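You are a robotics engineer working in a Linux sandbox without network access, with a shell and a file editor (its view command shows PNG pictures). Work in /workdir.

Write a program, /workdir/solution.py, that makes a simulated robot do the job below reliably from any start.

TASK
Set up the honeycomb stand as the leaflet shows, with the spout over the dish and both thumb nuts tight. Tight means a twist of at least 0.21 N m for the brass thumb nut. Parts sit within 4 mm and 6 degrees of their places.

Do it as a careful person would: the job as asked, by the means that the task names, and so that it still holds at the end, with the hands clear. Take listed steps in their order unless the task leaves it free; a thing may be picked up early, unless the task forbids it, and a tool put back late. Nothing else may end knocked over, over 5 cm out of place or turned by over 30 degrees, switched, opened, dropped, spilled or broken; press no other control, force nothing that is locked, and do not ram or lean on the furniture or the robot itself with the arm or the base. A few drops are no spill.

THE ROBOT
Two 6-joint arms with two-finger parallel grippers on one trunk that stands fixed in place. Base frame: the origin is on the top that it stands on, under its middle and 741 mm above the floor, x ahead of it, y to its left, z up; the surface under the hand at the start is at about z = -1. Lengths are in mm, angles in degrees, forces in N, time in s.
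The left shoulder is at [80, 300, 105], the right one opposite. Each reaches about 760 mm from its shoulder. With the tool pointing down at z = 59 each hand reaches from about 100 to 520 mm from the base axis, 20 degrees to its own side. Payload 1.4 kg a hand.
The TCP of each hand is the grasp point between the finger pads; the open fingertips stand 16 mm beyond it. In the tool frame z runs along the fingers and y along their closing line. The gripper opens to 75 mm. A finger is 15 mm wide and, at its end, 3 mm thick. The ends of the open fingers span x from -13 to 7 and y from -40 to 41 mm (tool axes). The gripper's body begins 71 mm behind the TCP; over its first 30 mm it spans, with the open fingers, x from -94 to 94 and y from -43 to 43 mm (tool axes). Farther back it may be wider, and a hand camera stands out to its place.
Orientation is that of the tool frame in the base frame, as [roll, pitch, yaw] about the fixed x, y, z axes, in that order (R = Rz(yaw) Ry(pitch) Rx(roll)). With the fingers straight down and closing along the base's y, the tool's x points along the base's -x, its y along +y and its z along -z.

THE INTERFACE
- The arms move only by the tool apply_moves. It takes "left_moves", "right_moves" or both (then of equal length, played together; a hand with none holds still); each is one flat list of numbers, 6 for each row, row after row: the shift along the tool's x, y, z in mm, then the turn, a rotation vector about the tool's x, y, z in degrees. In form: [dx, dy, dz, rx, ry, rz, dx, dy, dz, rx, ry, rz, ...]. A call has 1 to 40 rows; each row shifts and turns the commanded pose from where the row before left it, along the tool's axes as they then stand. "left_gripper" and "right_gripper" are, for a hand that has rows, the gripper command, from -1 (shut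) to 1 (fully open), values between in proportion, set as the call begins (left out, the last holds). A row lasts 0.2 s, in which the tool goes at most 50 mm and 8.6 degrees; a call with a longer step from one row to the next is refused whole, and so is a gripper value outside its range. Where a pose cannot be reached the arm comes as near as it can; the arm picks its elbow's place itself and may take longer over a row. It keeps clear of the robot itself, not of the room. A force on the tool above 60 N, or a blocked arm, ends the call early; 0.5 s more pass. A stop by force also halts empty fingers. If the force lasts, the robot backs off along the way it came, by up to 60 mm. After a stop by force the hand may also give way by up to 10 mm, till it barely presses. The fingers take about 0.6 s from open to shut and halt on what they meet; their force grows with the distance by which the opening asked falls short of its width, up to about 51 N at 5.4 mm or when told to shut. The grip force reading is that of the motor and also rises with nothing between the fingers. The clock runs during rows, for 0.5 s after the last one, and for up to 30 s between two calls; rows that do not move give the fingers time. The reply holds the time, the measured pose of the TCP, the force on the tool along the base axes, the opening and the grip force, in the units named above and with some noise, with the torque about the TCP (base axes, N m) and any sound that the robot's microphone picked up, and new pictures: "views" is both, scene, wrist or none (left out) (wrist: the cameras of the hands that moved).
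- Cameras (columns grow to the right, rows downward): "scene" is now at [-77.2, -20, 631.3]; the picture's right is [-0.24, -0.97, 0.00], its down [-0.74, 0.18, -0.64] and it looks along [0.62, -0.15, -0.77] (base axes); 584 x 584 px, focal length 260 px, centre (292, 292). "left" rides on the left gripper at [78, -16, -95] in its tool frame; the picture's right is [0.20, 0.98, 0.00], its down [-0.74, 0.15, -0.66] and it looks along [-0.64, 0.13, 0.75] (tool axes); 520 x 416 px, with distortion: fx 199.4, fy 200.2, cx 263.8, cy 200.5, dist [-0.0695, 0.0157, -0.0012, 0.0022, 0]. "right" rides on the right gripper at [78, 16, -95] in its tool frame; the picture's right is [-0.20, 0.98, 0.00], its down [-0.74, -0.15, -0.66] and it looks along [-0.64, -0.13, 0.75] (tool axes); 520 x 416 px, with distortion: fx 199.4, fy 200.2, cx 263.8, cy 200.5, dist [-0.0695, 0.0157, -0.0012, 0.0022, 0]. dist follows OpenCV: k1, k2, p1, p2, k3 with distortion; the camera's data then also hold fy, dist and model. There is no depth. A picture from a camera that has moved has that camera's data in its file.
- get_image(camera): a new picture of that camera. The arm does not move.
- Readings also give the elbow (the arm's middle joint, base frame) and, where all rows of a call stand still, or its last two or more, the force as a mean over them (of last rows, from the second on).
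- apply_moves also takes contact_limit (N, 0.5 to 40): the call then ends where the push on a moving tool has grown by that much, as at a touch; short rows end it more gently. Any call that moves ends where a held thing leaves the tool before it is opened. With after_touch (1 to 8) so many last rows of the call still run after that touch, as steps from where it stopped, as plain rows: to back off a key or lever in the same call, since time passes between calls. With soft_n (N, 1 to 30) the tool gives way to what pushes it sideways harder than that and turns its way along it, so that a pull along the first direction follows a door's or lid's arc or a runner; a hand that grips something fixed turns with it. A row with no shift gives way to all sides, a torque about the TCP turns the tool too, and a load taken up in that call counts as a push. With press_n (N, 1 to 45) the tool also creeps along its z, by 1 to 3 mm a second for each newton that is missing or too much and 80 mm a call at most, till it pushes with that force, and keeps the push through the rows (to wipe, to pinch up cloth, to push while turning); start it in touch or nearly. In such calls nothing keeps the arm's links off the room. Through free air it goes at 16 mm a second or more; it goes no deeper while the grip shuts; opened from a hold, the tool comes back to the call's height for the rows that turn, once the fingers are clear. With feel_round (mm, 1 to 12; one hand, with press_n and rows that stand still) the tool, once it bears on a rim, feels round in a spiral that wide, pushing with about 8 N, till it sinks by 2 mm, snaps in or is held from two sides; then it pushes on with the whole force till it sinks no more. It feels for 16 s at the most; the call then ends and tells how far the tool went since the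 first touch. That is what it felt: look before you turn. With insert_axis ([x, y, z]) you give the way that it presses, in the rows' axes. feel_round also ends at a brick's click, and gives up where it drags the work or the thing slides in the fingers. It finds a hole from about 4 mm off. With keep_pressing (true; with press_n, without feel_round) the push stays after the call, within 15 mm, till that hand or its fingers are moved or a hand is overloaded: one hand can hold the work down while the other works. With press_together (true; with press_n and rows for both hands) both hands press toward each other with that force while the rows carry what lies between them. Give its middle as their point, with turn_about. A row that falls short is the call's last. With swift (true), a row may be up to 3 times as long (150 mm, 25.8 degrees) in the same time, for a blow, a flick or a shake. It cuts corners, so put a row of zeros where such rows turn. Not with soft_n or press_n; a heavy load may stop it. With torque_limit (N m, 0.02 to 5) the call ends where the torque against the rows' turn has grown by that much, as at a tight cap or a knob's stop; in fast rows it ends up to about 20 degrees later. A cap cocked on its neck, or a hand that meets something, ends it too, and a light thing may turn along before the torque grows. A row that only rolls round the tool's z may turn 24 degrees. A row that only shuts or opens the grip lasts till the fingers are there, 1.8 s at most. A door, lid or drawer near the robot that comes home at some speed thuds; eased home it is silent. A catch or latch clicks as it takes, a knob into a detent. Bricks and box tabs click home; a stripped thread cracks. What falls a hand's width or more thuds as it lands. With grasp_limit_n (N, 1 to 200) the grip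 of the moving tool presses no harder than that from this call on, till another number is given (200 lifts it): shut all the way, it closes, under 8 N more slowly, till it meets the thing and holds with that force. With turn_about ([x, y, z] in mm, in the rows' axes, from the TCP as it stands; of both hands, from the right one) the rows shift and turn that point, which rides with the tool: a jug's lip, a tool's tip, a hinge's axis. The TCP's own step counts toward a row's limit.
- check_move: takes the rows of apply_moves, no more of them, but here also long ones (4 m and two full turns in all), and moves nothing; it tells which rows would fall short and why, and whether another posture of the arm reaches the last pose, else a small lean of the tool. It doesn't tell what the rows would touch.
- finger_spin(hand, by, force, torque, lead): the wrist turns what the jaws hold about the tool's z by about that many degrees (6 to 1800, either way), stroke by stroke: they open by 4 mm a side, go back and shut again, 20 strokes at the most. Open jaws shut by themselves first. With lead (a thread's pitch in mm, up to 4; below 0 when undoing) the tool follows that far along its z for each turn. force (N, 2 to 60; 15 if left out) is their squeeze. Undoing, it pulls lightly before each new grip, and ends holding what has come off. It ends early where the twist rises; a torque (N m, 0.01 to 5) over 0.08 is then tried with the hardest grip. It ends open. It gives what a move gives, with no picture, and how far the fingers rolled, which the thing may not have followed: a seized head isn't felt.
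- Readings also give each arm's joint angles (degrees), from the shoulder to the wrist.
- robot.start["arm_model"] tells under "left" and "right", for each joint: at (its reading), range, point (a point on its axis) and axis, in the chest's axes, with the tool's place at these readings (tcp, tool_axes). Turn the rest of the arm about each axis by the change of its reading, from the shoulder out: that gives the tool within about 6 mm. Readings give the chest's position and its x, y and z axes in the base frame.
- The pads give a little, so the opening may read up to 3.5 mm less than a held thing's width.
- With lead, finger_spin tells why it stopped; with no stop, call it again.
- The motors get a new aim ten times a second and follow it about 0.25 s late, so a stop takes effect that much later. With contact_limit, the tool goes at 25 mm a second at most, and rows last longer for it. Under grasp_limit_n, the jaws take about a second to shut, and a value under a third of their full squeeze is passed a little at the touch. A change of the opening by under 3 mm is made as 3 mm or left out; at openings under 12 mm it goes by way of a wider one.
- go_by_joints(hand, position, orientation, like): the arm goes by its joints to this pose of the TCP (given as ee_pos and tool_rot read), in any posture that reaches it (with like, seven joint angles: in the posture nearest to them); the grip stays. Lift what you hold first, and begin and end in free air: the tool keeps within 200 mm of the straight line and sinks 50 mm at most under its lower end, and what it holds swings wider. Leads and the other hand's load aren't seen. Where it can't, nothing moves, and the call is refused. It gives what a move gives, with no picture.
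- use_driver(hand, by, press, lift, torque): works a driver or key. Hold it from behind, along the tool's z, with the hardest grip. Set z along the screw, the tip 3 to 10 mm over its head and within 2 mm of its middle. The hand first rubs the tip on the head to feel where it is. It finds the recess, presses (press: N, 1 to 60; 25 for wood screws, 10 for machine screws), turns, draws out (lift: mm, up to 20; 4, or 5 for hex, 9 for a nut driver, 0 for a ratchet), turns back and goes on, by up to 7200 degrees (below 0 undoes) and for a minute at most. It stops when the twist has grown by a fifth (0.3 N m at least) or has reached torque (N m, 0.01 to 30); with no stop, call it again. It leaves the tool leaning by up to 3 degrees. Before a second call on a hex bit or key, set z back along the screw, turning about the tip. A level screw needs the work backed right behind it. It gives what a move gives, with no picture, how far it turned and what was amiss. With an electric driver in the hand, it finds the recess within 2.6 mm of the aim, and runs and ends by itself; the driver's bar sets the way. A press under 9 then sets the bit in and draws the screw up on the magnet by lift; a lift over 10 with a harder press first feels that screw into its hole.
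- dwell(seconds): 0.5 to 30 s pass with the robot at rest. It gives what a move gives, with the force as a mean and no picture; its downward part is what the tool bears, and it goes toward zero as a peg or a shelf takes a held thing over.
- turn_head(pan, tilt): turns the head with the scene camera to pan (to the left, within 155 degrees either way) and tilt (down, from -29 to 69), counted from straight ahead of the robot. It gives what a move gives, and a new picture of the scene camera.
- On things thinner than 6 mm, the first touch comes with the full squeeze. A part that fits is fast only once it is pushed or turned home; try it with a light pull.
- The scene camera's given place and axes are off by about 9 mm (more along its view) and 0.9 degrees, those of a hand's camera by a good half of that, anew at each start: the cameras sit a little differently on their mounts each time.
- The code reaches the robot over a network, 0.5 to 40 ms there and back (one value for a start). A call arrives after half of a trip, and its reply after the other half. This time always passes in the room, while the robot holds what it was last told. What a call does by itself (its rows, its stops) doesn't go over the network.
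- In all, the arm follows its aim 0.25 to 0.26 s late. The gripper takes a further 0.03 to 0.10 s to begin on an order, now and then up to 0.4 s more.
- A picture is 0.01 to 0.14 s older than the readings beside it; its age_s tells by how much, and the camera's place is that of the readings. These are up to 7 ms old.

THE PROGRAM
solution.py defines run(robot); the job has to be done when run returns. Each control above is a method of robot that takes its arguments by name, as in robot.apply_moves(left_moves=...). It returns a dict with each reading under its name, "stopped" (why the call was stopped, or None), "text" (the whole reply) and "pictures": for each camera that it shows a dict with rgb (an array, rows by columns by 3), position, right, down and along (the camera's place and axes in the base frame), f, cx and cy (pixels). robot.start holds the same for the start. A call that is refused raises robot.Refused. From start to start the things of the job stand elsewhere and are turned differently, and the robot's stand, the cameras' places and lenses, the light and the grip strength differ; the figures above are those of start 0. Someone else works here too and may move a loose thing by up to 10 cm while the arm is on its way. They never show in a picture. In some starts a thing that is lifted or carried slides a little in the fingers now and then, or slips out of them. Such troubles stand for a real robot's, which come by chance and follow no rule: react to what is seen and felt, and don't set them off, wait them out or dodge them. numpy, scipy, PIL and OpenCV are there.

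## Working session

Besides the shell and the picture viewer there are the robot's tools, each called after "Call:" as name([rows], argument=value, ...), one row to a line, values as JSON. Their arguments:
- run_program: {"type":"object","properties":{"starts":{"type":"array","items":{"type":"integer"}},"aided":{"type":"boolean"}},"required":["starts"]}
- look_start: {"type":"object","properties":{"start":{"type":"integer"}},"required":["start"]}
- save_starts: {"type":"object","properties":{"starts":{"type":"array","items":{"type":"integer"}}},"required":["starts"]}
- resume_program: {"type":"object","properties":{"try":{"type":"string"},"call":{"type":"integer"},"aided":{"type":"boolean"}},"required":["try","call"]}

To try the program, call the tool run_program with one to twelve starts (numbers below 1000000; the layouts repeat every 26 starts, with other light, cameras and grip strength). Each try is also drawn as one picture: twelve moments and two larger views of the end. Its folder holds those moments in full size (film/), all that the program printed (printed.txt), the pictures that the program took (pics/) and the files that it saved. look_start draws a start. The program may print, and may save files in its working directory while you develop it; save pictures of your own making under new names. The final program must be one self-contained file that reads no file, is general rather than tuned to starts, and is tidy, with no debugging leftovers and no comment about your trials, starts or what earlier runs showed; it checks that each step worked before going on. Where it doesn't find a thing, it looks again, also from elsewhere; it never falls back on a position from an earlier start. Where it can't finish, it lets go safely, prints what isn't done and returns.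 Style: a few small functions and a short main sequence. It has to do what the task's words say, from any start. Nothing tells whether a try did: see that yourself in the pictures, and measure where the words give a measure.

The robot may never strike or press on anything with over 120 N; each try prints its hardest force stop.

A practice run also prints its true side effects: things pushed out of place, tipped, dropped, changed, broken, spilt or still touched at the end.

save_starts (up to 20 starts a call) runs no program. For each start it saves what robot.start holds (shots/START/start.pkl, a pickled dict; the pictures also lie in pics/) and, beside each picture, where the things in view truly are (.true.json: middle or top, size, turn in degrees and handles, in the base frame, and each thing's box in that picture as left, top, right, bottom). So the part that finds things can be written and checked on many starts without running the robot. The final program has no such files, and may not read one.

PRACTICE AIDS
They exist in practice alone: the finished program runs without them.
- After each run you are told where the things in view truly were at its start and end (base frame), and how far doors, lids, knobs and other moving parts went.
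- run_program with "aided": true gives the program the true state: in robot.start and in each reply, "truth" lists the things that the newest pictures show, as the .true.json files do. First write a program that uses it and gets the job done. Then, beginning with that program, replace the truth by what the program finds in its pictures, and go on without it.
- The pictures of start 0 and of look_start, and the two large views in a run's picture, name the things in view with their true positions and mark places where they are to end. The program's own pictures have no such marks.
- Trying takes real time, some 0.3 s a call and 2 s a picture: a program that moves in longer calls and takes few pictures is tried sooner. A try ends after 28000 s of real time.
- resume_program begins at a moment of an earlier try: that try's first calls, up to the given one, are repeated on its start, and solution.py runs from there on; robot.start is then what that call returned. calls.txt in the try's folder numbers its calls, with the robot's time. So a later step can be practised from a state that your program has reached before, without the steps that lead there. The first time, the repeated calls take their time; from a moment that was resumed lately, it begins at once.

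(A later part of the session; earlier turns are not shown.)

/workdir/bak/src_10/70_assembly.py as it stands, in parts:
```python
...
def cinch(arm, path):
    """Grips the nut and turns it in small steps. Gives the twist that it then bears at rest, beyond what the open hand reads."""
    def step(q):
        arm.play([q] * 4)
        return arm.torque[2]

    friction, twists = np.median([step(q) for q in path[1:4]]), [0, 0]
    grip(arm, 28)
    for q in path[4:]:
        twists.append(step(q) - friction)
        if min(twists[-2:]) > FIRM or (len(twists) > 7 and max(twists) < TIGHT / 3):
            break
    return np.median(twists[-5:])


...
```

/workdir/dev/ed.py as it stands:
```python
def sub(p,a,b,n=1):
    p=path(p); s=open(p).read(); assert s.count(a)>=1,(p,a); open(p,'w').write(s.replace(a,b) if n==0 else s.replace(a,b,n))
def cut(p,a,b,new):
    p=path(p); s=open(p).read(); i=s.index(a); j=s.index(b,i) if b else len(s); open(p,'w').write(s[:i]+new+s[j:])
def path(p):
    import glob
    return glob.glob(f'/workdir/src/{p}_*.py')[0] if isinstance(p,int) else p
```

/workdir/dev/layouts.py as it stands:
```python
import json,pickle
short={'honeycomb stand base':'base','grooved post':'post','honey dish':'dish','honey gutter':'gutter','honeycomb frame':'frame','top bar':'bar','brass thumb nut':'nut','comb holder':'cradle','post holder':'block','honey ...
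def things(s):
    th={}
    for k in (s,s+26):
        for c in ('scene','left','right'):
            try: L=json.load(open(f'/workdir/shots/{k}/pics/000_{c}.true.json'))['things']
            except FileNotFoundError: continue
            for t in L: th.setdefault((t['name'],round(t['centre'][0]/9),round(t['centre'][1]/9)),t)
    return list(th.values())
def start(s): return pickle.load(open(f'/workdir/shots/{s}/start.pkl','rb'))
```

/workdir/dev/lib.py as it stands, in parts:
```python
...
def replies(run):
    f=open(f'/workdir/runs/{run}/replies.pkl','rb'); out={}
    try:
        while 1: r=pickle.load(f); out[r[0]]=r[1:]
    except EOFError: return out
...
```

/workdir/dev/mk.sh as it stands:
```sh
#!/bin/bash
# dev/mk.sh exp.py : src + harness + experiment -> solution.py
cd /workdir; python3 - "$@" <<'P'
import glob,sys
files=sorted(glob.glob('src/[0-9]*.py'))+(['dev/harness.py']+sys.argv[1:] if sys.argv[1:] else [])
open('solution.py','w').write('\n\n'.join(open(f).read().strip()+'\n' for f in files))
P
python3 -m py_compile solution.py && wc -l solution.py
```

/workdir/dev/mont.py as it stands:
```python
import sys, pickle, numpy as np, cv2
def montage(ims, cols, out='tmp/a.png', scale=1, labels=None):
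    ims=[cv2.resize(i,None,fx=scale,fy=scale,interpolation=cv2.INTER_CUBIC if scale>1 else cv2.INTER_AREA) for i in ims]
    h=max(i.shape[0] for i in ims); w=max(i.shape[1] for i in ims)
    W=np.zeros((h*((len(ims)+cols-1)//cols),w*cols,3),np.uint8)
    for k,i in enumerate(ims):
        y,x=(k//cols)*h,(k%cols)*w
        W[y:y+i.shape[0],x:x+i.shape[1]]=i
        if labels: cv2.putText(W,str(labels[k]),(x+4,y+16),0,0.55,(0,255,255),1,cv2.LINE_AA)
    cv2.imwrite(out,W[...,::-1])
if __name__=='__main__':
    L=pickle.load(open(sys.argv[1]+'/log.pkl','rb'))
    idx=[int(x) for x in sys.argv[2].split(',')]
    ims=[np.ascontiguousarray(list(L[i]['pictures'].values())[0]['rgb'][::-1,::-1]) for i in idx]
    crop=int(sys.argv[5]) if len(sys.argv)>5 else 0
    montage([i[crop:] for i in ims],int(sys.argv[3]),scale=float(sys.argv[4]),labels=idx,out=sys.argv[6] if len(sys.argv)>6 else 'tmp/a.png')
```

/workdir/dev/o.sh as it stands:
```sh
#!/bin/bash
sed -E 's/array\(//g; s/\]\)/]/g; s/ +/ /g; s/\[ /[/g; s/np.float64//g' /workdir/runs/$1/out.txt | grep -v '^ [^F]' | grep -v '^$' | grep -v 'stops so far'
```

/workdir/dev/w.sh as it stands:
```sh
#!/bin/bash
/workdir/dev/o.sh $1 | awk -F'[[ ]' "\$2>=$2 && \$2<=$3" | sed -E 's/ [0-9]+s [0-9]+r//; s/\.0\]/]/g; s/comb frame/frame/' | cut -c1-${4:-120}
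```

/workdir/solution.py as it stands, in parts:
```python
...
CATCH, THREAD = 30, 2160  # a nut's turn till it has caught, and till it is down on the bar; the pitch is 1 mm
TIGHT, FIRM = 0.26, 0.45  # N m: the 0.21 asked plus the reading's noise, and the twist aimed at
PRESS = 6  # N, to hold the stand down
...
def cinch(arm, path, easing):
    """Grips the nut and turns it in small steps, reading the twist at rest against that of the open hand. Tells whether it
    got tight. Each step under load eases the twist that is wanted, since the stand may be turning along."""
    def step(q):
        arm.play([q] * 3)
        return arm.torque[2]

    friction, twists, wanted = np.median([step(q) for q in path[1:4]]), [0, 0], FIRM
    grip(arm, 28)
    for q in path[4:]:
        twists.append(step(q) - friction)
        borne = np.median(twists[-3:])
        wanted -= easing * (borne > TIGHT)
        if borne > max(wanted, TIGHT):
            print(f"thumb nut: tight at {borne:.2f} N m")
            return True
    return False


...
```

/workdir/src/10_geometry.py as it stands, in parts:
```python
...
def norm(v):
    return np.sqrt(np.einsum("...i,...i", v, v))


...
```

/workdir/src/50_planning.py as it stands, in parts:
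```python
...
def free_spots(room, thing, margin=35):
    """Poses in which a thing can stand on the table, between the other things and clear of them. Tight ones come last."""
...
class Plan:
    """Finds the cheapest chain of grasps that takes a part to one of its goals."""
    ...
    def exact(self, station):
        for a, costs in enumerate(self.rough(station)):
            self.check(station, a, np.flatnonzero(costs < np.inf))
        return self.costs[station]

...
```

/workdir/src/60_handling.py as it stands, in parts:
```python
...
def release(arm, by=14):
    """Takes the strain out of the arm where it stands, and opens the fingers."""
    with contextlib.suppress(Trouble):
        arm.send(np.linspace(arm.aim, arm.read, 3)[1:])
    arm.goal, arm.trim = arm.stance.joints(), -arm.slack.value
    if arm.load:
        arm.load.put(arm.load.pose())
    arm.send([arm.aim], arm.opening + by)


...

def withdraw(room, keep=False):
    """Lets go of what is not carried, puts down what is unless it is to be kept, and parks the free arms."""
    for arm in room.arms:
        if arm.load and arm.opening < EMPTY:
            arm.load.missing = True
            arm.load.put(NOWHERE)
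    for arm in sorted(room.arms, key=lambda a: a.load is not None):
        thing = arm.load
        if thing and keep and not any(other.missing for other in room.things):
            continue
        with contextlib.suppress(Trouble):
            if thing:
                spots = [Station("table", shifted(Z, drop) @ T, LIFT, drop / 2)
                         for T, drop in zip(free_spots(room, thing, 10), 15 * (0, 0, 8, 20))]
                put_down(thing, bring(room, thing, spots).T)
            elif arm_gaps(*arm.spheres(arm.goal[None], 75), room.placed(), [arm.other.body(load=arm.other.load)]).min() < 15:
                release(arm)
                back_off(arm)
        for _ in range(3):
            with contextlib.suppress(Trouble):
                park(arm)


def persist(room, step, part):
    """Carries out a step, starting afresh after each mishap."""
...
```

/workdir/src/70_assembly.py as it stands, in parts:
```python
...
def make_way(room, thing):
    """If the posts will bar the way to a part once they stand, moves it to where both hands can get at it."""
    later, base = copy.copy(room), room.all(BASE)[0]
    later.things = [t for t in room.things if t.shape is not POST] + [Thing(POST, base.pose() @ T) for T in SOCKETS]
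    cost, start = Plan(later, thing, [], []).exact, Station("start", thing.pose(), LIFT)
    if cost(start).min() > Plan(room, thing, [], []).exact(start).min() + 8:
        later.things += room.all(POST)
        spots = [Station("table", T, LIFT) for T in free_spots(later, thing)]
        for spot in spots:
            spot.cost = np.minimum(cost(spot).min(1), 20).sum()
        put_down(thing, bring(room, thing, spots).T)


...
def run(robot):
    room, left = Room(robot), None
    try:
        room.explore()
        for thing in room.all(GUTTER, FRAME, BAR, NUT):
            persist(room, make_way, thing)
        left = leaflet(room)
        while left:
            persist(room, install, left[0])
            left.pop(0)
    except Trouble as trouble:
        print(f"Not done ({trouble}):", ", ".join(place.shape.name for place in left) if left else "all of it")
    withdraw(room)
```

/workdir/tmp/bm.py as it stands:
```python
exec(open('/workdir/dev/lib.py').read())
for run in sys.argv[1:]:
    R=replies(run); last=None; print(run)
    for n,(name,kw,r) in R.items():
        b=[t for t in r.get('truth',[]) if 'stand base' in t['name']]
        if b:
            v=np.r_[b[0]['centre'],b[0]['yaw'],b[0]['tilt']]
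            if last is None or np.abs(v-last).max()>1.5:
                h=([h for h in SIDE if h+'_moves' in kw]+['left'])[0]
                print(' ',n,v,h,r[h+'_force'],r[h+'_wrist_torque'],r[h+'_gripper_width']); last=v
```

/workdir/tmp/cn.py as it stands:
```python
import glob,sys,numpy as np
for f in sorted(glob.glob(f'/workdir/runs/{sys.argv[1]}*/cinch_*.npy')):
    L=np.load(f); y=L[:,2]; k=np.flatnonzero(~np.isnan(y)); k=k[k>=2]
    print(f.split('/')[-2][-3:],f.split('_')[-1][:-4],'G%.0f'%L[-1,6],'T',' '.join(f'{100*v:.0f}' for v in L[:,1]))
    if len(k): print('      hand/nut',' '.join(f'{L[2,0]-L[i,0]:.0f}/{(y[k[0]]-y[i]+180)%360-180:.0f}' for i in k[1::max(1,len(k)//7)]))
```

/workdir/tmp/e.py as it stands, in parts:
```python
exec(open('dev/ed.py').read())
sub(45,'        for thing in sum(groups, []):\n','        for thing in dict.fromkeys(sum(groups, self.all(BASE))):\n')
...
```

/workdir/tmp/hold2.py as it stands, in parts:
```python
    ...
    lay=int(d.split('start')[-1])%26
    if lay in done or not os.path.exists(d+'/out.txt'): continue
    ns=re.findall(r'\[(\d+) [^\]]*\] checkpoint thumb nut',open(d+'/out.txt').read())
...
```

```bash
cd /workdir && python - <<'E'
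exec(open('dev/ed.py').read())
sub(60,"zip(free_spots(room, thing, 10), 15","zip(free_spots(room, thing, margin), 15")
sub(60,"def withdraw(room, keep=False):","def withdraw(room, keep=False, margin=35):")
sub(70,"""    if cost(start).min() > Plan(room, thing, [], []).exact(start).min() + 8:""","""    if thing.on or cost(start).min() > Plan(room, thing, [], []).exact(start).min() + 8:""")
sub(70,"""            persist(room, make_way, thing)
""","""            with contextlib.suppress(Trouble):
                persist(room, make_way, thing)
""")
sub(70,""" else "all of it")
    withdraw(room)""",""" else "all of it")
    withdraw(room, margin=10)""")
E
dev/w.sh 049_start323 120 345 150 | cut -c1-140 | grep -v 'conf base' | head -90
```

```text
[122] conf dish 1 [1] [-0.4 0.4 -1.2] 1.2
[122] took right 57.6 [0.4 -0.4 26.9]
[131] conf dish 4 [1] [0.2 0.2 -0.2] 1.3
[133] settled [0.1 0.4 10.9] [0.6 -41.1 54]y86t1
[135] wiggle True [0.1 0.5 0.8] [0.6 -41.1 45]y86t1
[137] conf dish 2 [0.8] [0.5 0.5 -0.4] 1.7
[137] IN [-1.6 0.3 1.5] [0.6 -41.1 45]y86t1 
[141] insp 2 1.2 [-1.5 0.2 1.9 1.0 1.2 -1.7] [0.6 -41.1 44]y86t0
[141] checkpoint post
[148] conf post 2 [1] [-0.3 1.8 -0] 0.3
[148] top 2 [0.9 73]
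[148] top 2 [0.3 59]
[151] conf post 1 [1.1] [-0.3 -0.1 -0] 0.5
[158] conf post 1 [1.2] [0.1 -0.1 -0.5] 0.3
[158] took left 45.7 [0.3 0.3 149.6]
[168] conf post 4 [1] [-0.3 0.0 0.1] 0.7
[169] settled [0.1 -0.5 23.8] [109.8 29.7 135]y179t0
[173] conf post 2 [0.9] [-0.4 0.2 0.5] 1.1
[173] IN [1.1 0.9 2] [110.7 30.8 114]y179t1 
[177] insp 2 0.9 [1.0 0.5 1.6 -0.1 -0.6 -0.6] [110.8 29.8 114]y179t0
[177] checkpoint post
[183] conf post 2 [1] [1.3 0.3 0] 0.8
[183] top 2 [0.8 62]
[183] top 2 [0.3 55]
[186] conf post 1 [1.1] [-3.2 1.1 0] 0.2
[193] conf post 1 [1] [2.4 -0.3 -1.3] 3.3
[193] took right 20.7 [0.8 9.0 131]
[205] conf post 4 [0.8] [31.6 0.3 19] 10.5
[205] PRINT post: it slid in the fingers
[207] checkpoint post
[217] conf post 4 [1] [7.8 -0.2 -6.9] 11.5
[223] settled [5.7 15.0 15.1] [-104.8 62.1 128]y7t23 [110.8 29.8 114]y179t0
[223] notin [5.7 15.0 15.1] [-104.8 62.1 128]y7t23 [110.8 29.8 114]y179t0 
[225] conf post 2 [1] [11.6 -0.9 -18.4] 20.8
[228] settled [-0.6 0.1 23.3] [-108.0 29.7 135]y5t1 [110.8 29.8 114]y179t0
[231] wiggle False [2.4 -1.4 19] [-104.9 29.0 132]y5t1 [110.8 29.8 114]y179t0
[231] notin [2.4 -1.4 19] [-104.9 29.0 132]y5t1 [110.8 29.8 114]y179t0 
[233] conf post 2 [0.8] [-0.1 -0.0 -0.2] 0.1
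[239] settled [-1.2 -0.9 22.4] [-107.9 28.7 135]y5t1 [110.8 29.8 114]y179t0
[242] wiggle False [4.2 -3.7 18.1] [-104.7 27.0 132]y5t1 [110.8 29.8 114]y179t0
[242] notin [4.2 -3.7 18.1] [-104.7 27.0 132]y5t1 [110.8 29.8 114]y179t0 
[250] conf post 4 [1] [0.7 -0.1 -0.1] 0.7
[256] settled [2.4 0.9 23.8] [-105.9 28.9 137]y4t1 [110.8 29.8 114]y179t0
[259] wiggle False [4.7 -0.1 17] [-103.9 29.1 132]y4t1 [110.8 29.8 114]y179t0
[259] notin [4.7 -0.1 17] [-103.9 29.1 132]y4t1 [110.8 29.8 114]y179t0 
[261] conf post 2 [0.8] [-0.6 0.1 -0.6] 0.3
[263] settled [-2.1 -0.6 23.1] [-108.8 27.6 134]y5t0 [110.8 29.8 114]y179t0
[266] wiggle False [2.7 -2.6 19] [-106.7 25.8 132]y5t1 [110.8 29.8 114]y179t0
[266] notin [2.7 -2.6 19] [-106.7 25.8 132]y5t1 [110.8 29.8 114]y179t0 
[268] conf post 2 [0.9] [0.7 -0.2 0.5] 0.5
[271] settled [2.2 -0.8 23.5] [-104.7 26.0 136]y5t1 [110.8 29.8 114]y179t0
[274] wiggle False [7.3 -4.4 18] [-101.5 24.2 132]y5t1 [110.8 29.8 114]y179t0
[274] notin [7.3 -4.4 18] [-101.5 24.2 132]y5t1 [110.8 29.8 114]y179t0 
[283] conf post 4 [0.9] [-1.3 0.4 1.7] 1.4
[286] settled [-0.9 2.7 22.8] [-109.2 31.6 135]y3t0 [110.8 29.8 114]y179t0
[289] wiggle False [4.7 0.9 18.7] [-106.1 30.9 132]y3t1 [110.8 29.8 114]y179t0
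[289] notin [4.7 0.9 18.7] [-106.1 30.9 132]y3t1 [110.8 29.8 114]y179t0 
[291] conf post 2 [1] [0.4 -0.4 -1.3] 1.4
[294] settled [-1.8 -2.7 24] [-107.7 26.7 136]y5t0 [110.8 29.8 114]y179t0
[297] wiggle False [2.1 -6.0 18.6] [-104.6 25.0 132]y5t1 [110.8 29.8 114]y179t0
[297] notin [2.1 -6.0 18.6] [-104.6 25.0 132]y5t1 [110.8 29.8 114]y179t0 
[299] conf post 2 [1.1] [0.7 -0.0 -0.7] 0.1
[302] settled [2.4 0.6 23.4] [-103.9 29.1 136]y5t0 [110.8 29.8 114]y179t0
[305] wiggle False [6.4 -1.4 18] [-100.8 27.3 132]y4t1 [110.8 29.8 114]y179t0
[305] notin [6.4 -1.4 18] [-100.8 27.3 132]y4t1 [110.8 29.8 114]y179t0 
[306] PRINT post: it does not go in
[319] conf post 2 [1.2] [2.0 5.4 0] 1.6
[319] put down
[321] checkpoint post
[326] conf post 2 [1.2] [0.8 -2.6 0] 1.9
[326] top 2 [0.8 63]
[326] top 2 [0.2 57]
[329] conf post 1 [1.4] [-0.6 2.3 0] 1.1
[336] conf post 1 [0.8] [13.1 -0.5 -3.1] 2.5
[336] took right 21.4 [0.6 -17.8 142.3]
[345] conf post 4 [0.9] [9.9 0.5 -1.3] 1.2
```

```bash
cd /workdir && python tmp/bm.py $(ls runs | grep ^049) | grep -v '^  1 ' | cut -c1-100; python tmp/cn.py 049 | grep -v hand | cut -c1-170; cat > tmp/a.py <<'E'
exec(open('/workdir/dev/lib.py').read())
import re
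for d in sorted(glob.glob('/workdir/runs/049_*')):
    R=replies(d[14:]); s=open(d+'/out.txt').read(); ends=[int(x) for x in re.findall(r'\[(\d+) .*tight at',s)]
    for n,h in re.findall(r'\[(\d+) .*steady True (\w+)',s):
        n=int(n); e=min(x for x in ends if x>n); F=np.array([R[k][2][h+'_force'] for k in range(n,e)]); P=np.array([R[k][2][h+'_ee_pos'] for k in range(n,e)])
        print(d[-3:],h,'F',np.median(F,0),'maxlat',norm(F[:,:2]).max().round(1),'end',F[-5:,2].mean().round(1),'moved',np.ptp(P,axis=0))
E
python tmp/a.py
```

```text
049_start313
049_start314
049_start315
049_start316
049_start317
049_start318
049_start319
049_start320
049_start321
049_start322
049_start323
049_start324
313 446 G58 T 0 1 2 20 29 25 29 33 36 37 46 44
313 674 G58 T 2 1 2 13 15 12 18 16 17 26 23 32 37 33 35 45 45
315 510 G54 T 3 2 6 13 19 22 24 44 31 32 40 47 48
315 705 G54 T -2 1 0 6 9 8 8 3 3 -2 6 14 11 17 17 15 21 19 18 23 27 34 31 28 39 41 41 42 48
316 562 G56 T 0 1 2 11 16 20 21 23 29 30 40 38 39 37 41
316 837 G55 T 3 3 1 -4 15 14 18 18 25 36 50 34 37 36 37 47 48
317 435 G57 T -1 0 -3 17 24 25 26 33 35 37 40 42
317 669 G57 T 0 2 3 16 17 19 16 27 16 18 13 6 12 11 12 11 10 11 12 10 10 14 12 13 10 10 15 16 13 14 16 16 18 15 15 15 15 18 19 17 15 19 21
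317 686 G57 T -3 -1 0 45 39 43
318 518 G56 T 5 4 2 16 18 22 22 27 26 31 34 39 46 42 44
318 752 G50 T -2 4 4 10 16 20 35 22 32 26 19 12 33 32 63 39 42 47 46
319 1094 G50 T 1 1 1 16 17 18 20 19 29 28 26 27 28 28 32 30 30 29 36 26 24 25 20 23 22 23 13 16 12 8 3 0 10 21 28 91 49
319 827 G51 T -4 0 0 5 2 1 4 3 10 14 19 21 25 15 27 31 34 36 42 43 46
320 597 G53 T 3 0 1 13 19 22 29 36 44 36 43
320 828 G53 T 0 3 2 9 14 14 16 19 28 26 31 31 41 34 40 46 48
321 519 G59 T 3 1 -3 8 8 8 13 20 19 20 22 30 27 34 39 34 44 38 47
321 697 G59 T 8 0 -3 8 9 11 14 11 15 14 17 23 17 24 20 20 28 27 33 37 37 40 45 43
322 504 G58 T 1 -3 2 20 23 19 27 29 37 37 39 42 49
322 730 G58 T -3 1 1 15 21 23 26 34 45 36 46
323 669 G56 T -1 1 -3 19 16 20 23 29 32 30 37 40 50 56
323 852 G56 T 0 1 3 8 15 10 12 19 25 22 24 28 36 32 39 33 41 60 50
324 530 G58 T 1 -4 2 9 17 24 24 29 31 29 32 40 42 50 56
324 741 G58 T 0 2 1 6 5 7 6 10 12 15 12 17 19 13 7 15 15 14 13 13 13 17 17 16 14 18 24 17 20 34 22 24 24 22 22 28 26 22 27 23 23 25 29
324 780 G58 T 3 2 0 10 9 19 15 14 21 14 22 17 19 17 18 24 20 21 25 33 39 41 41 40 45 46
313 left F [ 0.2 -0.5  6.3] maxlat 2.6 end 6.8 moved [3.7 1.3 3.9]
315 left F [0.1 0.1 6.3] maxlat 2.4 end 6.8 moved [2.  3.2 4.4]
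315 left F [0.3 0.4 9. ] maxlat 2.7 end 6.4 moved [1.5 3.2 2.4]
318 right F [-0.6  0.6  7.4] maxlat 2.7 end 7.1 moved [3.4 2.  4.2]
319 left F [-0.6  0.7 10.1] maxlat 3.1 end 10.0 moved [2.  1.2 1.4]
319 right F [ 0.1 -0.1  7. ] maxlat 2.8 end 7.0 moved [3.  0.4 3.9]
320 right F [-0.4 -1.6  8.3] maxlat 4.5 end 9.3 moved [1.2 4.1 4.1]
321 left F [-0.4 -0.4  7.4] maxlat 4.1 end 10.4 moved [4.1 1.7 3. ]
321 right F [-1.4 -0.6  9.8] maxlat 3.8 end 9.6 moved [3.1 1.8 2.6]
322 right F [-0.1 -1.5  8.1] maxlat 3.1 end 8.8 moved [2.1 3.5 3. ]
323 left F [0.9 0.1 5.9] maxlat 2.3 end 6.6 moved [1.3 3.  4.6]
323 right F [-0.5 -0.5  6.4] maxlat 2.5 end 6.3 moved [0.7 2.6 3.9]
324 right F [-0.3 -0.6  6.8] maxlat 2.5 end 7.5 moved [1.4 2.  3.1]
324 left F [-0.1 -0.1  7.1] maxlat 2.2 end 7.2 moved [5.  5.1 7.6]
```

```bash
cd /workdir && python - <<'E'
exec(open('dev/ed.py').read())
sub(70,"TIGHT, FIRM = 0.26, 0.45","TIGHT, FIRM = 0.26, 0.42")
sub(70,"path[1:4]]), [0, 0], FIRM","path[1:4]]), [0] * 4, FIRM")
sub(70,"twists[-3:]","twists[-5:]")
E
dev/mk.sh; cp -r src bak/src_13; cat > tmp/unused.py <<'E'
import ast,re,collections
s=open('/workdir/solution.py').read(); t=ast.parse(s); names=set()
for n in ast.walk(t):
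    if isinstance(n,(ast.FunctionDef,ast.ClassDef)): names.add(n.name)
    if isinstance(n,ast.Name) and isinstance(n.ctx,ast.Store): names.add(n.id)
    if isinstance(n,ast.Attribute) and isinstance(n.ctx,ast.Store): names.add(n.attr)
    if isinstance(n,ast.arg): names.add(n.arg)
    if isinstance(n,ast.alias): names.add((n.asname or n.name).split('.')[0])
c=collections.Counter(re.findall(r'\w+',s)); print('once',[n for n in names if c[n]<2])
for f in ast.walk(t):
    if isinstance(f,ast.FunctionDef):
        st={n.id for n in ast.walk(f) if isinstance(n,ast.Name) and isinstance(n.ctx,ast.Store)}|{a.arg for a in ast.walk(f) if isinstance(a,ast.arg)}
        ld={n.id for n in ast.walk(f) if isinstance(n,ast.Name) and isinstance(n.ctx,ast.Load)}
        if st-ld-{'_','self'}: print(f.name,st-ld-{'_','self'})
print(max(map(len,s.split('\n'))),sorted([(f.end_lineno-f.lineno+1,f.name) for f in ast.walk(t) if isinstance(f,ast.FunctionDef)])[-6:])
E
python tmp/unused.py; grep -n 'print(\|open(\|pickle\|start [0-9]\|trial\b.*#' solution.py; sed -n 1,30p solution.py; grep -n '#' solution.py | cut -c1-190; cat tmp/end041.py | head -20 | cut -c1-200
```

```text
1810 solution.py
once []
141 [(23, 'watch'), (26, 'candidates'), (28, 'overheads'), (30, 'chain'), (34, 'tighten'), (42, 'route')]
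1438:            print(f"{part.shape.name}: {trouble}")
1673:            print(f"thumb nut: tight at {borne:.2f} N m")
1809:        print(f"Not done ({trouble}):", ", ".join(place.shape.name for place in left) if left else "all of it")
"""Sets up the honeycomb stand: dish, posts, gutter, comb frame, top bar and thumb nuts.

The robot calibrates its arms and cameras on what it sees, finds the parts by their edges, plans
grasps and paths on box models, and steers each part home with both hand cameras.
Lengths are in mm, angles in degrees. Poses are 4 x 4 matrices in a frame with the table at z = 0.
"""
import contextlib
import copy
import functools
import itertools

import cv2
import numpy as np
from scipy import fft
from scipy.ndimage import gaussian_filter
from scipy.spatial.distance import cdist
from scipy.spatial.transform import Rotation

cv2.setNumThreads(1)
RNG = np.random.default_rng(0)
X, Y, Z = np.eye(3)


class Trouble(Exception):
    """A step did not work."""


class NoWay(Trouble):
    """No move was found, and none was made."""

37:# ---------------------------------------------------------------- poses
103:# ---------------------------------------------------------------- kinematics
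112:GIVE = np.array([0, 0.06, 0.07, 0.25, 0.9, 0.8])  # degrees per N m that the motors don't see
206:# ---------------------------------------------------------------- the parts
326:CLARITY = {POST: 0.48, FRAME: 0.48, BAR: 0.46, GUTTER: 0.36, BASE: 0.33, DISH: 0.32, NUT: 0.3}  # the share of its edges that shows
370:# ---------------------------------------------------------------- the arms
375:LEVERS = np.array([8, 8, 7, 4.5, 3.5, 2.5])  # about how many mm the hand moves per degree of each joint
376:STIFFNESS = np.radians([80, 80, 80, 10, 10, 10]) * 1000  # N mm per degree
377:GRAIN = np.repeat((0.1, 0.01), 3)  # the robot rounds its rows to this
378:EMPTY = 0.8  # a narrower grip holds nothing
544:# ---------------------------------------------------------------- seeing
548:SHADE = np.float32(1 / 64)  # the unit in which smoothed pictures are kept
786:PERCH = shifted(Z, 28)  # a thing that was dropped may lie on the base or on a holder
894:# ---------------------------------------------------------------- the room
1020:# ---------------------------------------------------------------- planning
1116:        self.grace = 1.5 if kind == "start" else 0.5  # what was planned for a later grip must still pass when it is due
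1257:# ---------------------------------------------------------------- handling
1444:# ---------------------------------------------------------------- assembling
1447:CATCH, THREAD = 30, 2160  # a nut's turn till it has caught, and till it is down on the bar; the pitch is 1 mm
1448:TIGHT, FIRM = 0.26, 0.42  # N m: the 0.21 asked plus the reading's noise, and the twist aimed at
1449:PRESS = 6  # N, to hold the stand down
import numpy as np
# start: base, posts, dish, gutter, frame, bar, nuts  (x,y,z,yaw)
E={278:[(290,112,16,151),(372,35,113,151),(180,139,113,-29),None,(286,106,85,151),(276,87,146,151),(276,87,204,-28),(376,33,218,0),(177,141,218,0)],
279:[(302,86,11,90),(274,196,108,-91),(272,-24,108,89),None,(293,86,80,89),(274,85,141,90),(274,87,199,90),(274,200,213,0),(272,-28,213,0)],
280:[(401,99,15,-92),(434,208,112,-93),(427,-12,112,87),(359,101,42,0),(409,98,84,-92),(431,97,145,88),(430,97,203,-91),(434,212,217,0),(426,-16,217,0)],
281:[(291,-58,12,9),(395,-12,109,-172),(178,-46,109,8),(296,-98,39,0),(289,-50,81,9),None,(288,-28,200,9),(174,-46,214,0),(399,-12,214,0)],
282:[(389,107,11,-102),(439,209,108,-102),(395,-6,108,78),(349,116,38,0),(397,105,80,-101),(416,102,141,79),(417,103,199,-101),(440,213,213,0),(394,-10,213,0)],
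283:[(309,10,13,25),(396,83,109,-155),(197,-10,109,24),(327,-27,40,0),(306,18,82,25),(297,37,143,-155),(297,37,201,26),(400,85,215,0),(193,-12,215,0)],
284:[(473,82,11,-145),(580,122,108,-145),(400,-6,108,35),(450,115,38,0),(479,76,80,-145),(490,58,141,36),(491,58,199,-144),(583,125,213,0),(397,-8,213,0)],
285:[(267,146,11,175),(155,126,107,-6),(374,108,107,174),(271,187,38,0),(266,138,79,175),(264,116,140,175),(264,118,198,175),(378,107,212,0),(151,127,212,0)],
286:[(355,-46,16,-95),(375,-158,112,84),(393,60,112,-96),(314,-43,43,0),(362,-47,85,-95),(385,-49,146,85),(383,-49,204,-95),(374,-162,218,0),(394,64,218,0)],
291:[(319,-239,15,13),(205,-236,112,13),(419,-186,112,-167),None,(318,-231,84,13),(313,-211,145,-166),(313,-210,203,13),(201,-237,217,0),(423,-185,217,0)],
292:[(367,262,8,-97),(382,149,104,82),(409,367,104,-98),(327,267,35,0),(376,261,77,-97),(395,258,138,83),(396,259,196,-97),(410,371,210,0),(381,145,210,0)],
293:[(320,96,8,-96),(360,203,105,-97),(339,-16,105,84),(280,101,35,0),(327,95,77,-95),(350,93,138,84),(348,94,196,85),(338,-19,210,0),(360,206,210,0)]}
N=['post','post','dish','gutter','frame','bar','nut','nut']; W=[(110,29,97),(110,29,97),(0,-42,27.5),(0,8,69),(0,29,130),(0,29,188),(114,29,202),(114,29,202)]
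def report(E):
  for s,(b,*ps) in E.items():
    a=np.radians(b[3]); R=np.array([[np.cos(a),np.sin(a),0],[-np.sin(a),np.cos(a),0],[0,0,1]]); out=[]
    for n,w,p in zip(N,W,ps):
        if p is None: out.append(n+' hidden'); continue
```

```bash
cd /workdir && cp solution.py bak/final_13.py
```

```text
(no output)
```

Call:
run_program(starts=[325,326,327,328,329,330,331,332,333,334,335,336])

```text
start 325: the program ran to its end; ended at 1924 s after 799 calls; force stops 0; side effects: none; picture: runs/050_start325/film.png
truly, at the start (base frame, mm): honeycomb stand base middle [270.0, 117.0, 15.0], turned 92.0 degrees; grooved post middle [182.0, 337.0, 103.0], turned -15.0 degrees; grooved post middle [364.0, 342.0, 103.0], turned -149.0 degrees; honey dish middle [299.0, -268.0, 15.0], turned 28.0 degrees; honey gutter middle [526.0, -202.0, 9.0], turned -168.0 degrees; honeycomb frame middle [448.0, 435.0, 54.0], turned -79.0 degrees; top bar middle [374.0, -215.0, 4.0], turned -88.0 degrees; brass thumb nut middle [421.0, -391.0, 6.0], turned -4.0 degrees; brass thumb nut middle [226.0, -83.0, 6.0], turned 175.0 degrees; post holder middle [278.0, 384.0, 12.0], turned -86.0 degrees; comb holder middle [448.0, 435.0, 9.0], turned -79.0 degrees
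truly, at the end (base frame, mm): honeycomb stand base middle [270.0, 118.0, 15.0], turned 92.0 degrees; grooved post middle [238.0, 227.0, 112.0], turned -89.0 degrees; grooved post middle [244.0, 7.0, 112.0], turned 91.0 degrees; honey gutter middle [263.0, 117.0, 84.0], turned 92.0 degrees; honeycomb frame middle [242.0, 117.0, 145.0], turned 92.0 degrees; top bar middle [242.0, 117.0, 203.0], turned -88.0 degrees; brass thumb nut middle [244.0, 3.0, 217.0], turned -55.0 degrees; brass thumb nut middle [238.0, 231.0, 217.0], turned 136.0 degrees; post holder middle [278.0, 384.0, 12.0], turned -86.0 degrees; comb holder middle [448.0, 435.0, 9.0], turned -79.0 degrees
gutter: the gutter is not where it was
thumb nut: tight at 0.39 N m
thumb nut: tight at 0.39 N m

start 326: the program ran to its end; ended at 2071 s after 834 calls; force stops 0; side effects: none; picture: runs/050_start326/film.png
truly, at the start (base frame, mm): honeycomb stand base middle [339.0, 140.0, 15.0], turned -173.0 degrees; grooved post middle [172.0, 372.0, 103.0], turned 176.0 degrees; grooved post middle [555.0, 390.0, 103.0], turned 83.0 degrees; honey dish middle [94.0, -83.0, 15.0], turned 60.0 degrees; honey gutter middle [560.0, -221.0, 9.0], turned -10.0 degrees; honeycomb frame middle [396.0, 393.0, 54.0], turned -99.0 degrees; top bar middle [277.0, -276.0, 4.0], turned -90.0 degrees; brass thumb nut middle [367.0, -14.0, 6.0], turned 63.0 degrees; brass thumb nut middle [385.0, -116.0, 6.0], turned 10.0 degrees; comb holder middle [396.0, 393.0, 9.0], turned -99.0 degrees; post holder middle [274.0, 364.0, 12.0], turned -86.0 degrees; honeycomb stand leaflet middle [615.0, 126.0, 131.0], turned -89.0 degrees
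truly, at the end (base frame, mm): honeycomb stand base middle [339.0, 140.0, 15.0], turned -173.0 degrees; grooved post middle [233.0, 98.0, 112.0], turned 7.0 degrees; grooved post middle [451.0, 124.0, 112.0], turned -174.0 degrees; honey dish middle [334.0, 180.0, 42.0], turned 115.0 degrees; honey gutter middle [340.0, 132.0, 84.0], turned -173.0 degrees; honeycomb frame middle [342.0, 111.0, 145.0], turned -173.0 degrees; top bar middle [342.0, 111.0, 203.0], turned 7.0 degrees; brass thumb nut middle [229.0, 98.0, 217.0], turned -22.0 degrees; brass thumb nut middle [455.0, 125.0, 217.0], turned -47.0 degrees; post holder middle [274.0, 364.0, 12.0], turned -86.0 degrees
dish: the dish is not where it was
thumb nut: tight at 0.49 N m
thumb nut: tight at 0.37 N m

start 327: the program ran to its end; ended at 1999 s after 832 calls; force stops 0; side effects: none; picture: runs/050_start327/film.png
truly, at the start (base frame, mm): honeycomb stand base middle [233.0, -57.0, 14.0], turned -127.0 degrees; grooved post middle [215.0, 170.0, 102.0], turned 169.0 degrees; grooved post middle [374.0, 347.0, 102.0], turned -164.0 degrees; honey dish middle [175.0, -425.0, 14.0], turned -116.0 degrees; honey gutter middle [531.0, -444.0, 8.0], turned -169.0 degrees; honeycomb frame middle [481.0, 225.0, 53.0], turned -89.0 degrees; top bar middle [324.0, -383.0, 3.0], turned -72.0 degrees; brass thumb nut middle [218.0, -274.0, 5.0], turned -77.0 degrees; brass thumb nut middle [414.0, -183.0, 5.0], turned 66.0 degrees; post holder middle [333.0, 210.0, 11.0], turned -95.0 degrees; comb holder middle [481.0, 225.0, 8.0], turned -89.0 degrees; honeycomb stand leaflet middle [645.0, -17.0, 130.0], turned -91.0 degrees
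truly, at the end (base frame, mm): honeycomb stand base middle [233.0, -57.0, 14.0], turned -127.0 degrees; grooved post middle [189.0, -162.0, 111.0], turned 53.0 degrees; grooved post middle [323.0, 13.0, 111.0], turned -128.0 degrees; honey dish middle [200.0, -31.0, 41.0], turned 173.0 degrees; honey gutter middle [239.0, -62.0, 83.0], turned -127.0 degrees; honeycomb frame middle [256.0, -75.0, 144.0], turned -127.0 degrees; top bar middle [257.0, -75.0, 202.0], turned 53.0 degrees; brass thumb nut middle [187.0, -165.0, 216.0], turned -128.0 degrees; brass thumb nut middle [325.0, 16.0, 216.0], turned 150.0 degrees
gutter: the gutter is not where it was
thumb nut: tight at 0.31 N m
thumb nut: tight at 0.40 N m

start 328: the program ran to its end; ended at 4224 s after 1513 calls; force stops 0; side effects: none; picture: runs/050_start328/film.png
truly, at the start (base frame, mm): honeycomb stand base middle [395.0, 205.0, 17.0], turned -78.0 degrees; grooved post middle [558.0, 480.0, 104.0], turned -162.0 degrees; grooved post middle [234.0, 187.0, 104.0], turned 89.0 degrees; honey dish middle [273.0, -111.0, 17.0], turned 87.0 degrees; honey gutter middle [485.0, -233.0, 11.0], turned -112.0 degrees; honeycomb frame middle [459.0, 510.0, 56.0], turned -90.0 degrees; top bar middle [357.0, -119.0, 6.0], turned -96.0 degrees; brass thumb nut middle [131.0, 52.0, 8.0], turned -69.0 degrees; brass thumb nut middle [244.0, -11.0, 8.0], turned -55.0 degrees; post holder middle [307.0, 495.0, 14.0], turned -92.0 degrees; comb holder middle [459.0, 510.0, 11.0], turned -90.0 degrees; honeycomb stand leaflet middle [632.0, 189.0, 132.0], turned -93.0 degrees
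truly, at the end (base frame, mm): honeycomb stand base middle [382.0, 223.0, 17.0], turned -89.0 degrees; grooved post middle [409.0, 333.0, 113.0], turned -89.0 degrees; grooved post middle [454.0, 50.0, 23.0], turned 92.0 degrees; honey dish middle [340.0, 223.0, 44.0], turned -14.0 degrees; honey gutter middle [446.0, 182.0, 36.0], turned -100.0 degrees; honeycomb frame middle [401.0, 190.0, 67.0], turned 76.0 degrees; top bar middle [542.0, 165.0, 20.0], turned 92.0 degrees; brass thumb nut middle [457.0, 694.0, 8.0], turned 59.0 degrees; post holder middle [307.0, 495.0, 14.0], turned -92.0 degrees; comb holder middle [459.0, 510.0, 11.0], turned -90.0 degrees
gutter: the gutter is not where it was
thumb nut: the fingers did not get hold of it
thumb nut: the thumb nut is not where it was
thumb nut: the base is not where it was
thumb nut: out of reach
thumb nut: the base is not where it was
thumb nut: out of reach
thumb nut: the base is not where it was
thumb nut: the base is not where it was
thumb nut: the base is not where it was
thumb nut: the base is not where it was
thumb nut: the base is not where it was
thumb nut: the base is not where it was
thumb nut: the base is not where it was
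thumb nut: the base is not where it was
Not done (too many mishaps): thumb nut, thumb nut

start 329: the program ran to its end; ended at 3588 s after 1170 calls; force stops 0; side effects: none; picture: runs/050_start329/film.png
truly, at the start (base frame, mm): honeycomb stand base middle [227.0, 42.0, 14.0], turned 134.0 degrees; grooved post middle [433.0, 29.0, 102.0], turned 119.0 degrees; grooved post middle [346.0, 354.0, 102.0], turned -2.0 degrees; honey dish middle [242.0, -186.0, 15.0], turned 14.0 degrees; honey gutter middle [531.0, -333.0, 8.0], turned -85.0 degrees; honeycomb frame middle [458.0, 295.0, 53.0], turned -85.0 degrees; top bar middle [347.0, -314.0, 3.0], turned -91.0 degrees; brass thumb nut middle [487.0, -57.0, 5.0], turned -97.0 degrees; brass thumb nut middle [488.0, -123.0, 5.0], turned 127.0 degrees; comb holder middle [458.0, 295.0, 8.0], turned -85.0 degrees; post holder middle [275.0, 306.0, 37.0], turned -84.0 degrees; honeycomb stand leaflet middle [648.0, 51.0, 130.0], turned -83.0 degrees
truly, at the end (base frame, mm): honeycomb stand base middle [227.0, 42.0, 14.0], turned 134.0 degrees; grooved post middle [129.0, 100.0, 111.0], turned -46.0 degrees; grooved post middle [283.0, -57.0, 111.0], turned 134.0 degrees; honey dish middle [255.0, 71.0, 42.0], turned -174.0 degrees; honey gutter middle [222.0, 35.0, 83.0], turned 134.0 degrees; honeycomb frame middle [206.0, 21.0, 144.0], turned -46.0 degrees; top bar middle [205.0, 22.0, 202.0], turned -46.0 degrees; brass thumb nut middle [283.0, 40.0, 37.0], turned 57.0 degrees; brass thumb nut middle [488.0, -123.0, 5.0], turned 127.0 degrees; post holder middle [275.0, 306.0, 37.0], turned -84.0 degrees
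thumb nut: stopped in row 18 (right hand): the held thing left the tool; the commanded pose is now the measured one
thumb nut: the thumb nut is not where it was
thumb nut: the thumb nut is not where it was
thumb nut: the thumb nut is not where it was
thumb nut: the fingers did not get hold of it
thumb nut: the thumb nut is not where it was
thumb nut: the fingers did not get hold of it
thumb nut: the thumb nut is not where it was
thumb nut: the thumb nut is not where it was
thumb nut: the thumb nut is not where it was
thumb nut: the fingers did not get hold of it
thumb nut: the thumb nut is not where it was
thumb nut: the fingers did not get hold of it
thumb nut: the thumb nut is not where it was
Not done (too many mishaps): thumb nut, thumb nut

start 330: the program ran to its end; ended at 1979 s after 857 calls; force stops 0; side effects: none; picture: runs/050_start330/film.png
truly, at the start (base frame, mm): honeycomb stand base middle [290.0, 113.0, 16.0], turned 151.0 degrees; grooved post middle [496.0, 233.0, 104.0], turned 165.0 degrees; grooved post middle [362.0, 312.0, 104.0], turned -59.0 degrees; honey dish middle [219.0, -147.0, 16.0], turned 77.0 degrees; honey gutter middle [549.0, -205.0, 10.0], turned 107.0 degrees; honeycomb frame middle [445.0, 424.0, 55.0], turned -83.0 degrees; top bar middle [377.0, -282.0, 5.0], turned 98.0 degrees; brass thumb nut middle [503.0, 66.0, 7.0], turned -86.0 degrees; brass thumb nut middle [252.0, -340.0, 7.0], turned -26.0 degrees; post holder middle [289.0, 403.0, 13.0], turned -85.0 degrees; comb holder middle [445.0, 424.0, 10.0], turned -83.0 degrees
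truly, at the end (base frame, mm): honeycomb stand base middle [290.0, 112.0, 16.0], turned 151.0 degrees; grooved post middle [372.0, 35.0, 113.0], turned 151.0 degrees; grooved post middle [180.0, 139.0, 113.0], turned -29.0 degrees; honey dish middle [311.0, 148.0, 43.0], turned -87.0 degrees; honey gutter middle [286.0, 106.0, 85.0], turned 152.0 degrees; honeycomb frame middle [276.0, 87.0, 146.0], turned 152.0 degrees; top bar middle [276.0, 87.0, 204.0], turned 152.0 degrees; brass thumb nut middle [376.0, 33.0, 218.0], turned -110.0 degrees; brass thumb nut middle [176.0, 141.0, 218.0], turned 109.0 degrees; post holder middle [289.0, 403.0, 13.0], turned -85.0 degrees; comb holder middle [445.0, 424.0, 10.0], turned -83.0 degrees
thumb nut: tight at 0.38 N m
thumb nut: the thumb nut is not where it was
thumb nut: tight at 0.39 N m

start 331: the program ran to its end; ended at 1775 s after 730 calls; force stops 0; side effects: none; picture: runs/050_start331/film.png
truly, at the start (base frame, mm): honeycomb stand base middle [302.0, 86.0, 11.0], turned 90.0 degrees; grooved post middle [177.0, 482.0, 99.0], turned 66.0 degrees; grooved post middle [357.0, 556.0, 99.0], turned -110.0 degrees; honey dish middle [87.0, -121.0, 12.0], turned 172.0 degrees; honey gutter middle [569.0, -234.0, 5.0], turned -12.0 degrees; honeycomb frame middle [476.0, 414.0, 50.0], turned -87.0 degrees; top bar middle [279.0, -215.0, 0.0], turned 100.0 degrees; brass thumb nut middle [170.0, 76.0, 2.0], turned 24.0 degrees; brass thumb nut middle [437.0, 201.0, 2.0], turned 19.0 degrees; comb holder middle [476.0, 414.0, 5.0], turned -87.0 degrees; post holder middle [294.0, 417.0, 8.0], turned -91.0 degrees; honeycomb stand leaflet middle [638.0, 123.0, 127.0], turned -91.0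 degrees
truly, at the end (base frame, mm): honeycomb stand base middle [302.0, 86.0, 11.0], turned 90.0 degrees; grooved post middle [274.0, 195.0, 108.0], turned -90.0 degrees; grooved post middle [272.0, -24.0, 108.0], turned 89.0 degrees; honey dish middle [343.0, 86.0, 39.0], turned -43.0 degrees; honey gutter middle [294.0, 86.0, 80.0], turned 90.0 degrees; honeycomb frame middle [273.0, 86.0, 141.0], turned 90.0 degrees; top bar middle [273.0, 86.0, 199.0], turned 90.0 degrees; brass thumb nut middle [274.0, 199.0, 213.0], turned 18.0 degrees; brass thumb nut middle [272.0, -28.0, 213.0], turned 28.0 degrees; post holder middle [294.0, 417.0, 8.0], turned -91.0 degrees
gutter: the gutter is not where it was
thumb nut: tight at 0.42 N m
thumb nut: tight at 0.45 N m

start 332: the program ran to its end; ended at 1914 s after 803 calls; force stops 0; side effects: none; picture: runs/050_start332/film.png
truly, at the start (base frame, mm): honeycomb stand base middle [401.0, 99.0, 15.0], turned -92.0 degrees; grooved post middle [152.0, 125.0, 103.0], turned -9.0 degrees; grooved post middle [171.0, -34.0, 103.0], turned 48.0 degrees; honey dish middle [258.0, -177.0, 15.0], turned 172.0 degrees; honey gutter middle [508.0, -251.0, 9.0], turned 167.0 degrees; honeycomb frame middle [438.0, 439.0, 54.0], turned -93.0 degrees; top bar middle [356.0, -203.0, 4.0], turned -90.0 degrees; brass thumb nut middle [370.0, -408.0, 6.0], turned -148.0 degrees; brass thumb nut middle [168.0, 38.0, 6.0], turned -94.0 degrees; post holder middle [295.0, 390.0, 12.0], turned 91.0 degrees; comb holder middle [438.0, 439.0, 9.0], turned -93.0 degrees; honeycomb stand leaflet middle [644.0, 106.0, 131.0], turned -89.0 degrees
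truly, at the end (base frame, mm): honeycomb stand base middle [401.0, 99.0, 15.0], turned -92.0 degrees; grooved post middle [434.0, 208.0, 112.0], turned -93.0 degrees; grooved post middle [426.0, -12.0, 112.0], turned 88.0 degrees; honey dish middle [360.0, 101.0, 43.0], turned 159.0 degrees; honey gutter middle [409.0, 99.0, 84.0], turned -92.0 degrees; honeycomb frame middle [429.0, 98.0, 145.0], turned 88.0 degrees; top bar middle [431.0, 99.0, 203.0], turned -92.0 degrees; brass thumb nut middle [434.0, 212.0, 217.0], turned -158.0 degrees; brass thumb nut middle [426.0, -16.0, 217.0], turned -42.0 degrees; post holder middle [295.0, 390.0, 12.0], turned 91.0 degrees; comb holder middle [438.0, 439.0, 9.0], turned -93.0 degrees
comb frame: the base is not where it was
thumb nut: tight at 0.43 N m
thumb nut: tight at 0.40 N m

start 333: the program ran to its end; ended at 1856 s after 743 calls; force stops 0; side effects: none; picture: runs/050_start333/film.png
truly, at the start (base frame, mm): honeycomb stand base middle [291.0, -58.0, 12.0], turned 9.0 degrees; grooved post middle [182.0, 121.0, 100.0], turned 19.0 degrees; grooved post middle [222.0, 358.0, 100.0], turned -51.0 degrees; honey dish middle [285.0, -362.0, 12.0], turned 21.0 degrees; honey gutter middle [509.0, -430.0, 6.0], turned -79.0 degrees; honeycomb frame middle [505.0, 201.0, 51.0], turned -101.0 degrees; top bar middle [390.0, -370.0, 1.0], turned -85.0 degrees; brass thumb nut middle [144.0, -283.0, 3.0], turned -162.0 degrees; brass thumb nut middle [134.0, -202.0, 3.0], turned 34.0 degrees; post holder middle [353.0, 258.0, 9.0], turned -94.0 degrees; comb holder middle [505.0, 201.0, 6.0], turned -101.0 degrees; honeycomb stand leaflet middle [665.0, -44.0, 128.0], turned -96.0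 degrees
truly, at the end (base frame, mm): honeycomb stand base middle [291.0, -58.0, 12.0], turned 9.0 degrees; grooved post middle [395.0, -12.0, 109.0], turned -172.0 degrees; grooved post middle [178.0, -45.0, 109.0], turned 8.0 degrees; honey dish middle [297.0, -98.0, 39.0], turned 58.0 degrees; honey gutter middle [289.0, -49.0, 81.0], turned 9.0 degrees; honeycomb frame middle [287.0, -29.0, 142.0], turned -171.0 degrees; top bar middle [287.0, -29.0, 200.0], turned 9.0 degrees; brass thumb nut middle [174.0, -46.0, 214.0], turned 96.0 degrees; brass thumb nut middle [399.0, -12.0, 214.0], turned -133.0 degrees
thumb nut: tight at 0.38 N m
thumb nut: tight at 0.39 N m

start 334: the program ran to its end; ended at 2048 s after 828 calls; force stops 0; side effects: none; picture: runs/050_start334/film.png
truly, at the start (base frame, mm): honeycomb stand base middle [388.0, 107.0, 11.0], turned -102.0 degrees; grooved post middle [425.0, 591.0, 99.0], turned 129.0 degrees; grooved post middle [536.0, 212.0, 99.0], turned 63.0 degrees; honey dish middle [258.0, -275.0, 11.0], turned -114.0 degrees; honey gutter middle [458.0, -225.0, 5.0], turned -124.0 degrees; honeycomb frame middle [533.0, 428.0, 50.0], turned -96.0 degrees; top bar middle [152.0, 83.0, 0.0], turned -86.0 degrees; brass thumb nut middle [520.0, 22.0, 2.0], turned -169.0 degrees; brass thumb nut middle [223.0, -101.0, 2.0], turned 51.0 degrees; post holder middle [358.0, 442.0, 8.0], turned 85.0 degrees; comb holder middle [533.0, 428.0, 5.0], turned -96.0 degrees; honeycomb stand leaflet middle [675.0, 124.0, 127.0], turned -95.0 degrees
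truly, at the end (base frame, mm): honeycomb stand base middle [389.0, 107.0, 11.0], turned -102.0 degrees; grooved post middle [439.0, 209.0, 108.0], turned -102.0 degrees; grooved post middle [395.0, -6.0, 108.0], turned 77.0 degrees; honey dish middle [347.0, 116.0, 38.0], turned -155.0 degrees; honey gutter middle [397.0, 106.0, 80.0], turned -102.0 degrees; honeycomb frame middle [416.0, 102.0, 141.0], turned 78.0 degrees; top bar middle [418.0, 102.0, 199.0], turned -101.0 degrees; brass thumb nut middle [440.0, 213.0, 213.0], turned -145.0 degrees; brass thumb nut middle [394.0, -10.0, 213.0], turned -30.0 degrees; post holder middle [358.0, 442.0, 8.0], turned 85.0 degrees
post: no free path
post: no free path
gutter: it does not sit right
comb frame: stopped in row 4 (right hand): the held thing left the tool; the commanded pose is now the measured one
thumb nut: tight at 0.39 N m
thumb nut: tight at 0.40 N m

start 335: the program ran to its end; ended at 1661 s after 703 calls; force stops 0; side effects: none; picture: runs/050_start335/film.png
truly, at the start (base frame, mm): honeycomb stand base middle [309.0, 10.0, 13.0], turned 25.0 degrees; grooved post middle [172.0, 198.0, 100.0], turned -141.0 degrees; grooved post middle [368.0, 389.0, 100.0], turned 31.0 degrees; honey dish middle [143.0, -432.0, 13.0], turned -131.0 degrees; honey gutter middle [483.0, -338.0, 7.0], turned -174.0 degrees; honeycomb frame middle [474.0, 306.0, 52.0], turned -88.0 degrees; top bar middle [315.0, -339.0, 2.0], turned -85.0 degrees; brass thumb nut middle [275.0, -173.0, 4.0], turned -25.0 degrees; brass thumb nut middle [185.0, -243.0, 4.0], turned 50.0 degrees; comb holder middle [474.0, 306.0, 7.0], turned -88.0 degrees; post holder middle [313.0, 272.0, 10.0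], turned -92.0 degrees; honeycomb stand leaflet middle [638.0, 22.0, 128.0], turned -91.0 degrees
truly, at the end (base frame, mm): honeycomb stand base middle [309.0, 10.0, 13.0], turned 25.0 degrees; grooved post middle [397.0, 83.0, 109.0], turned -155.0 degrees; grooved post middle [197.0, -9.0, 109.0], turned 24.0 degrees; honey dish middle [327.0, -26.0, 40.0], turned 27.0 degrees; honey gutter middle [306.0, 18.0, 82.0], turned 25.0 degrees; honeycomb frame middle [296.0, 37.0, 143.0], turned -155.0 degrees; top bar middle [296.0, 36.0, 201.0], turned 25.0 degrees; brass thumb nut middle [400.0, 85.0, 215.0], turned -91.0 degrees; brass thumb nut middle [193.0, -11.0, 215.0], turned 20.0 degrees
thumb nut: tight at 0.43 N m
thumb nut: tight at 0.43 N m

start 336: the program ran to its end; ended at 2562 s after 1033 calls; force stops 0; side effects: none; picture: runs/050_start336/film.png
truly, at the start (base frame, mm): honeycomb stand base middle [473.0, 82.0, 11.0], turned -145.0 degrees; grooved post middle [449.0, 426.0, 99.0], turned -174.0 degrees; grooved post middle [650.0, 73.0, 99.0], turned 122.0 degrees; honey dish middle [90.0, -54.0, 11.0], turned -161.0 degrees; honey gutter middle [268.0, -212.0, 5.0], turned 61.0 degrees; honeycomb frame middle [741.0, 260.0, 50.0], turned -144.0 degrees; top bar middle [200.0, -92.0, 0.0], turned -146.0 degrees; brass thumb nut middle [326.0, 213.0, 2.0], turned -41.0 degrees; brass thumb nut middle [150.0, 206.0, 2.0], turned 94.0 degrees; post holder middle [629.0, 344.0, 8.0], turned 40.0 degrees; honeycomb stand leaflet middle [664.0, -84.0, 127.0], turned -139.0 degrees; egg pan leaflet middle [735.0, -304.0, 127.0], turned 40.0 degrees; comb holder middle [741.0, 260.0, 5.0], turned -144.0 degrees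; slotted bridge middle [666.0, -578.0, -1.0], turned 40.0 degrees
truly, at the end (base frame, mm): honeycomb stand base middle [473.0, 82.0, 11.0], turned -145.0 degrees; grooved post middle [580.0, 122.0, 108.0], turned -145.0 degrees; grooved post middle [400.0, -5.0, 108.0], turned 34.0 degrees; honey dish middle [448.0, 116.0, 38.0], turned 146.0 degrees; honey gutter middle [479.0, 75.0, 80.0], turned -145.0 degrees; honeycomb frame middle [491.0, 58.0, 141.0], turned 35.0 degrees; top bar middle [491.0, 59.0, 199.0], turned -145.0 degrees; brass thumb nut middle [583.0, 124.0, 213.0], turned -12.0 degrees; brass thumb nut middle [397.0, -7.0, 213.0], turned -36.0 degrees
dish: the dish is not where it was
thumb nut: out of reach
thumb nut: tight at 0.41 N m
thumb nut: the thumb nut is not where it was
thumb nut: the thumb nut is not where it was
thumb nut: tight at 0.36 N m
```

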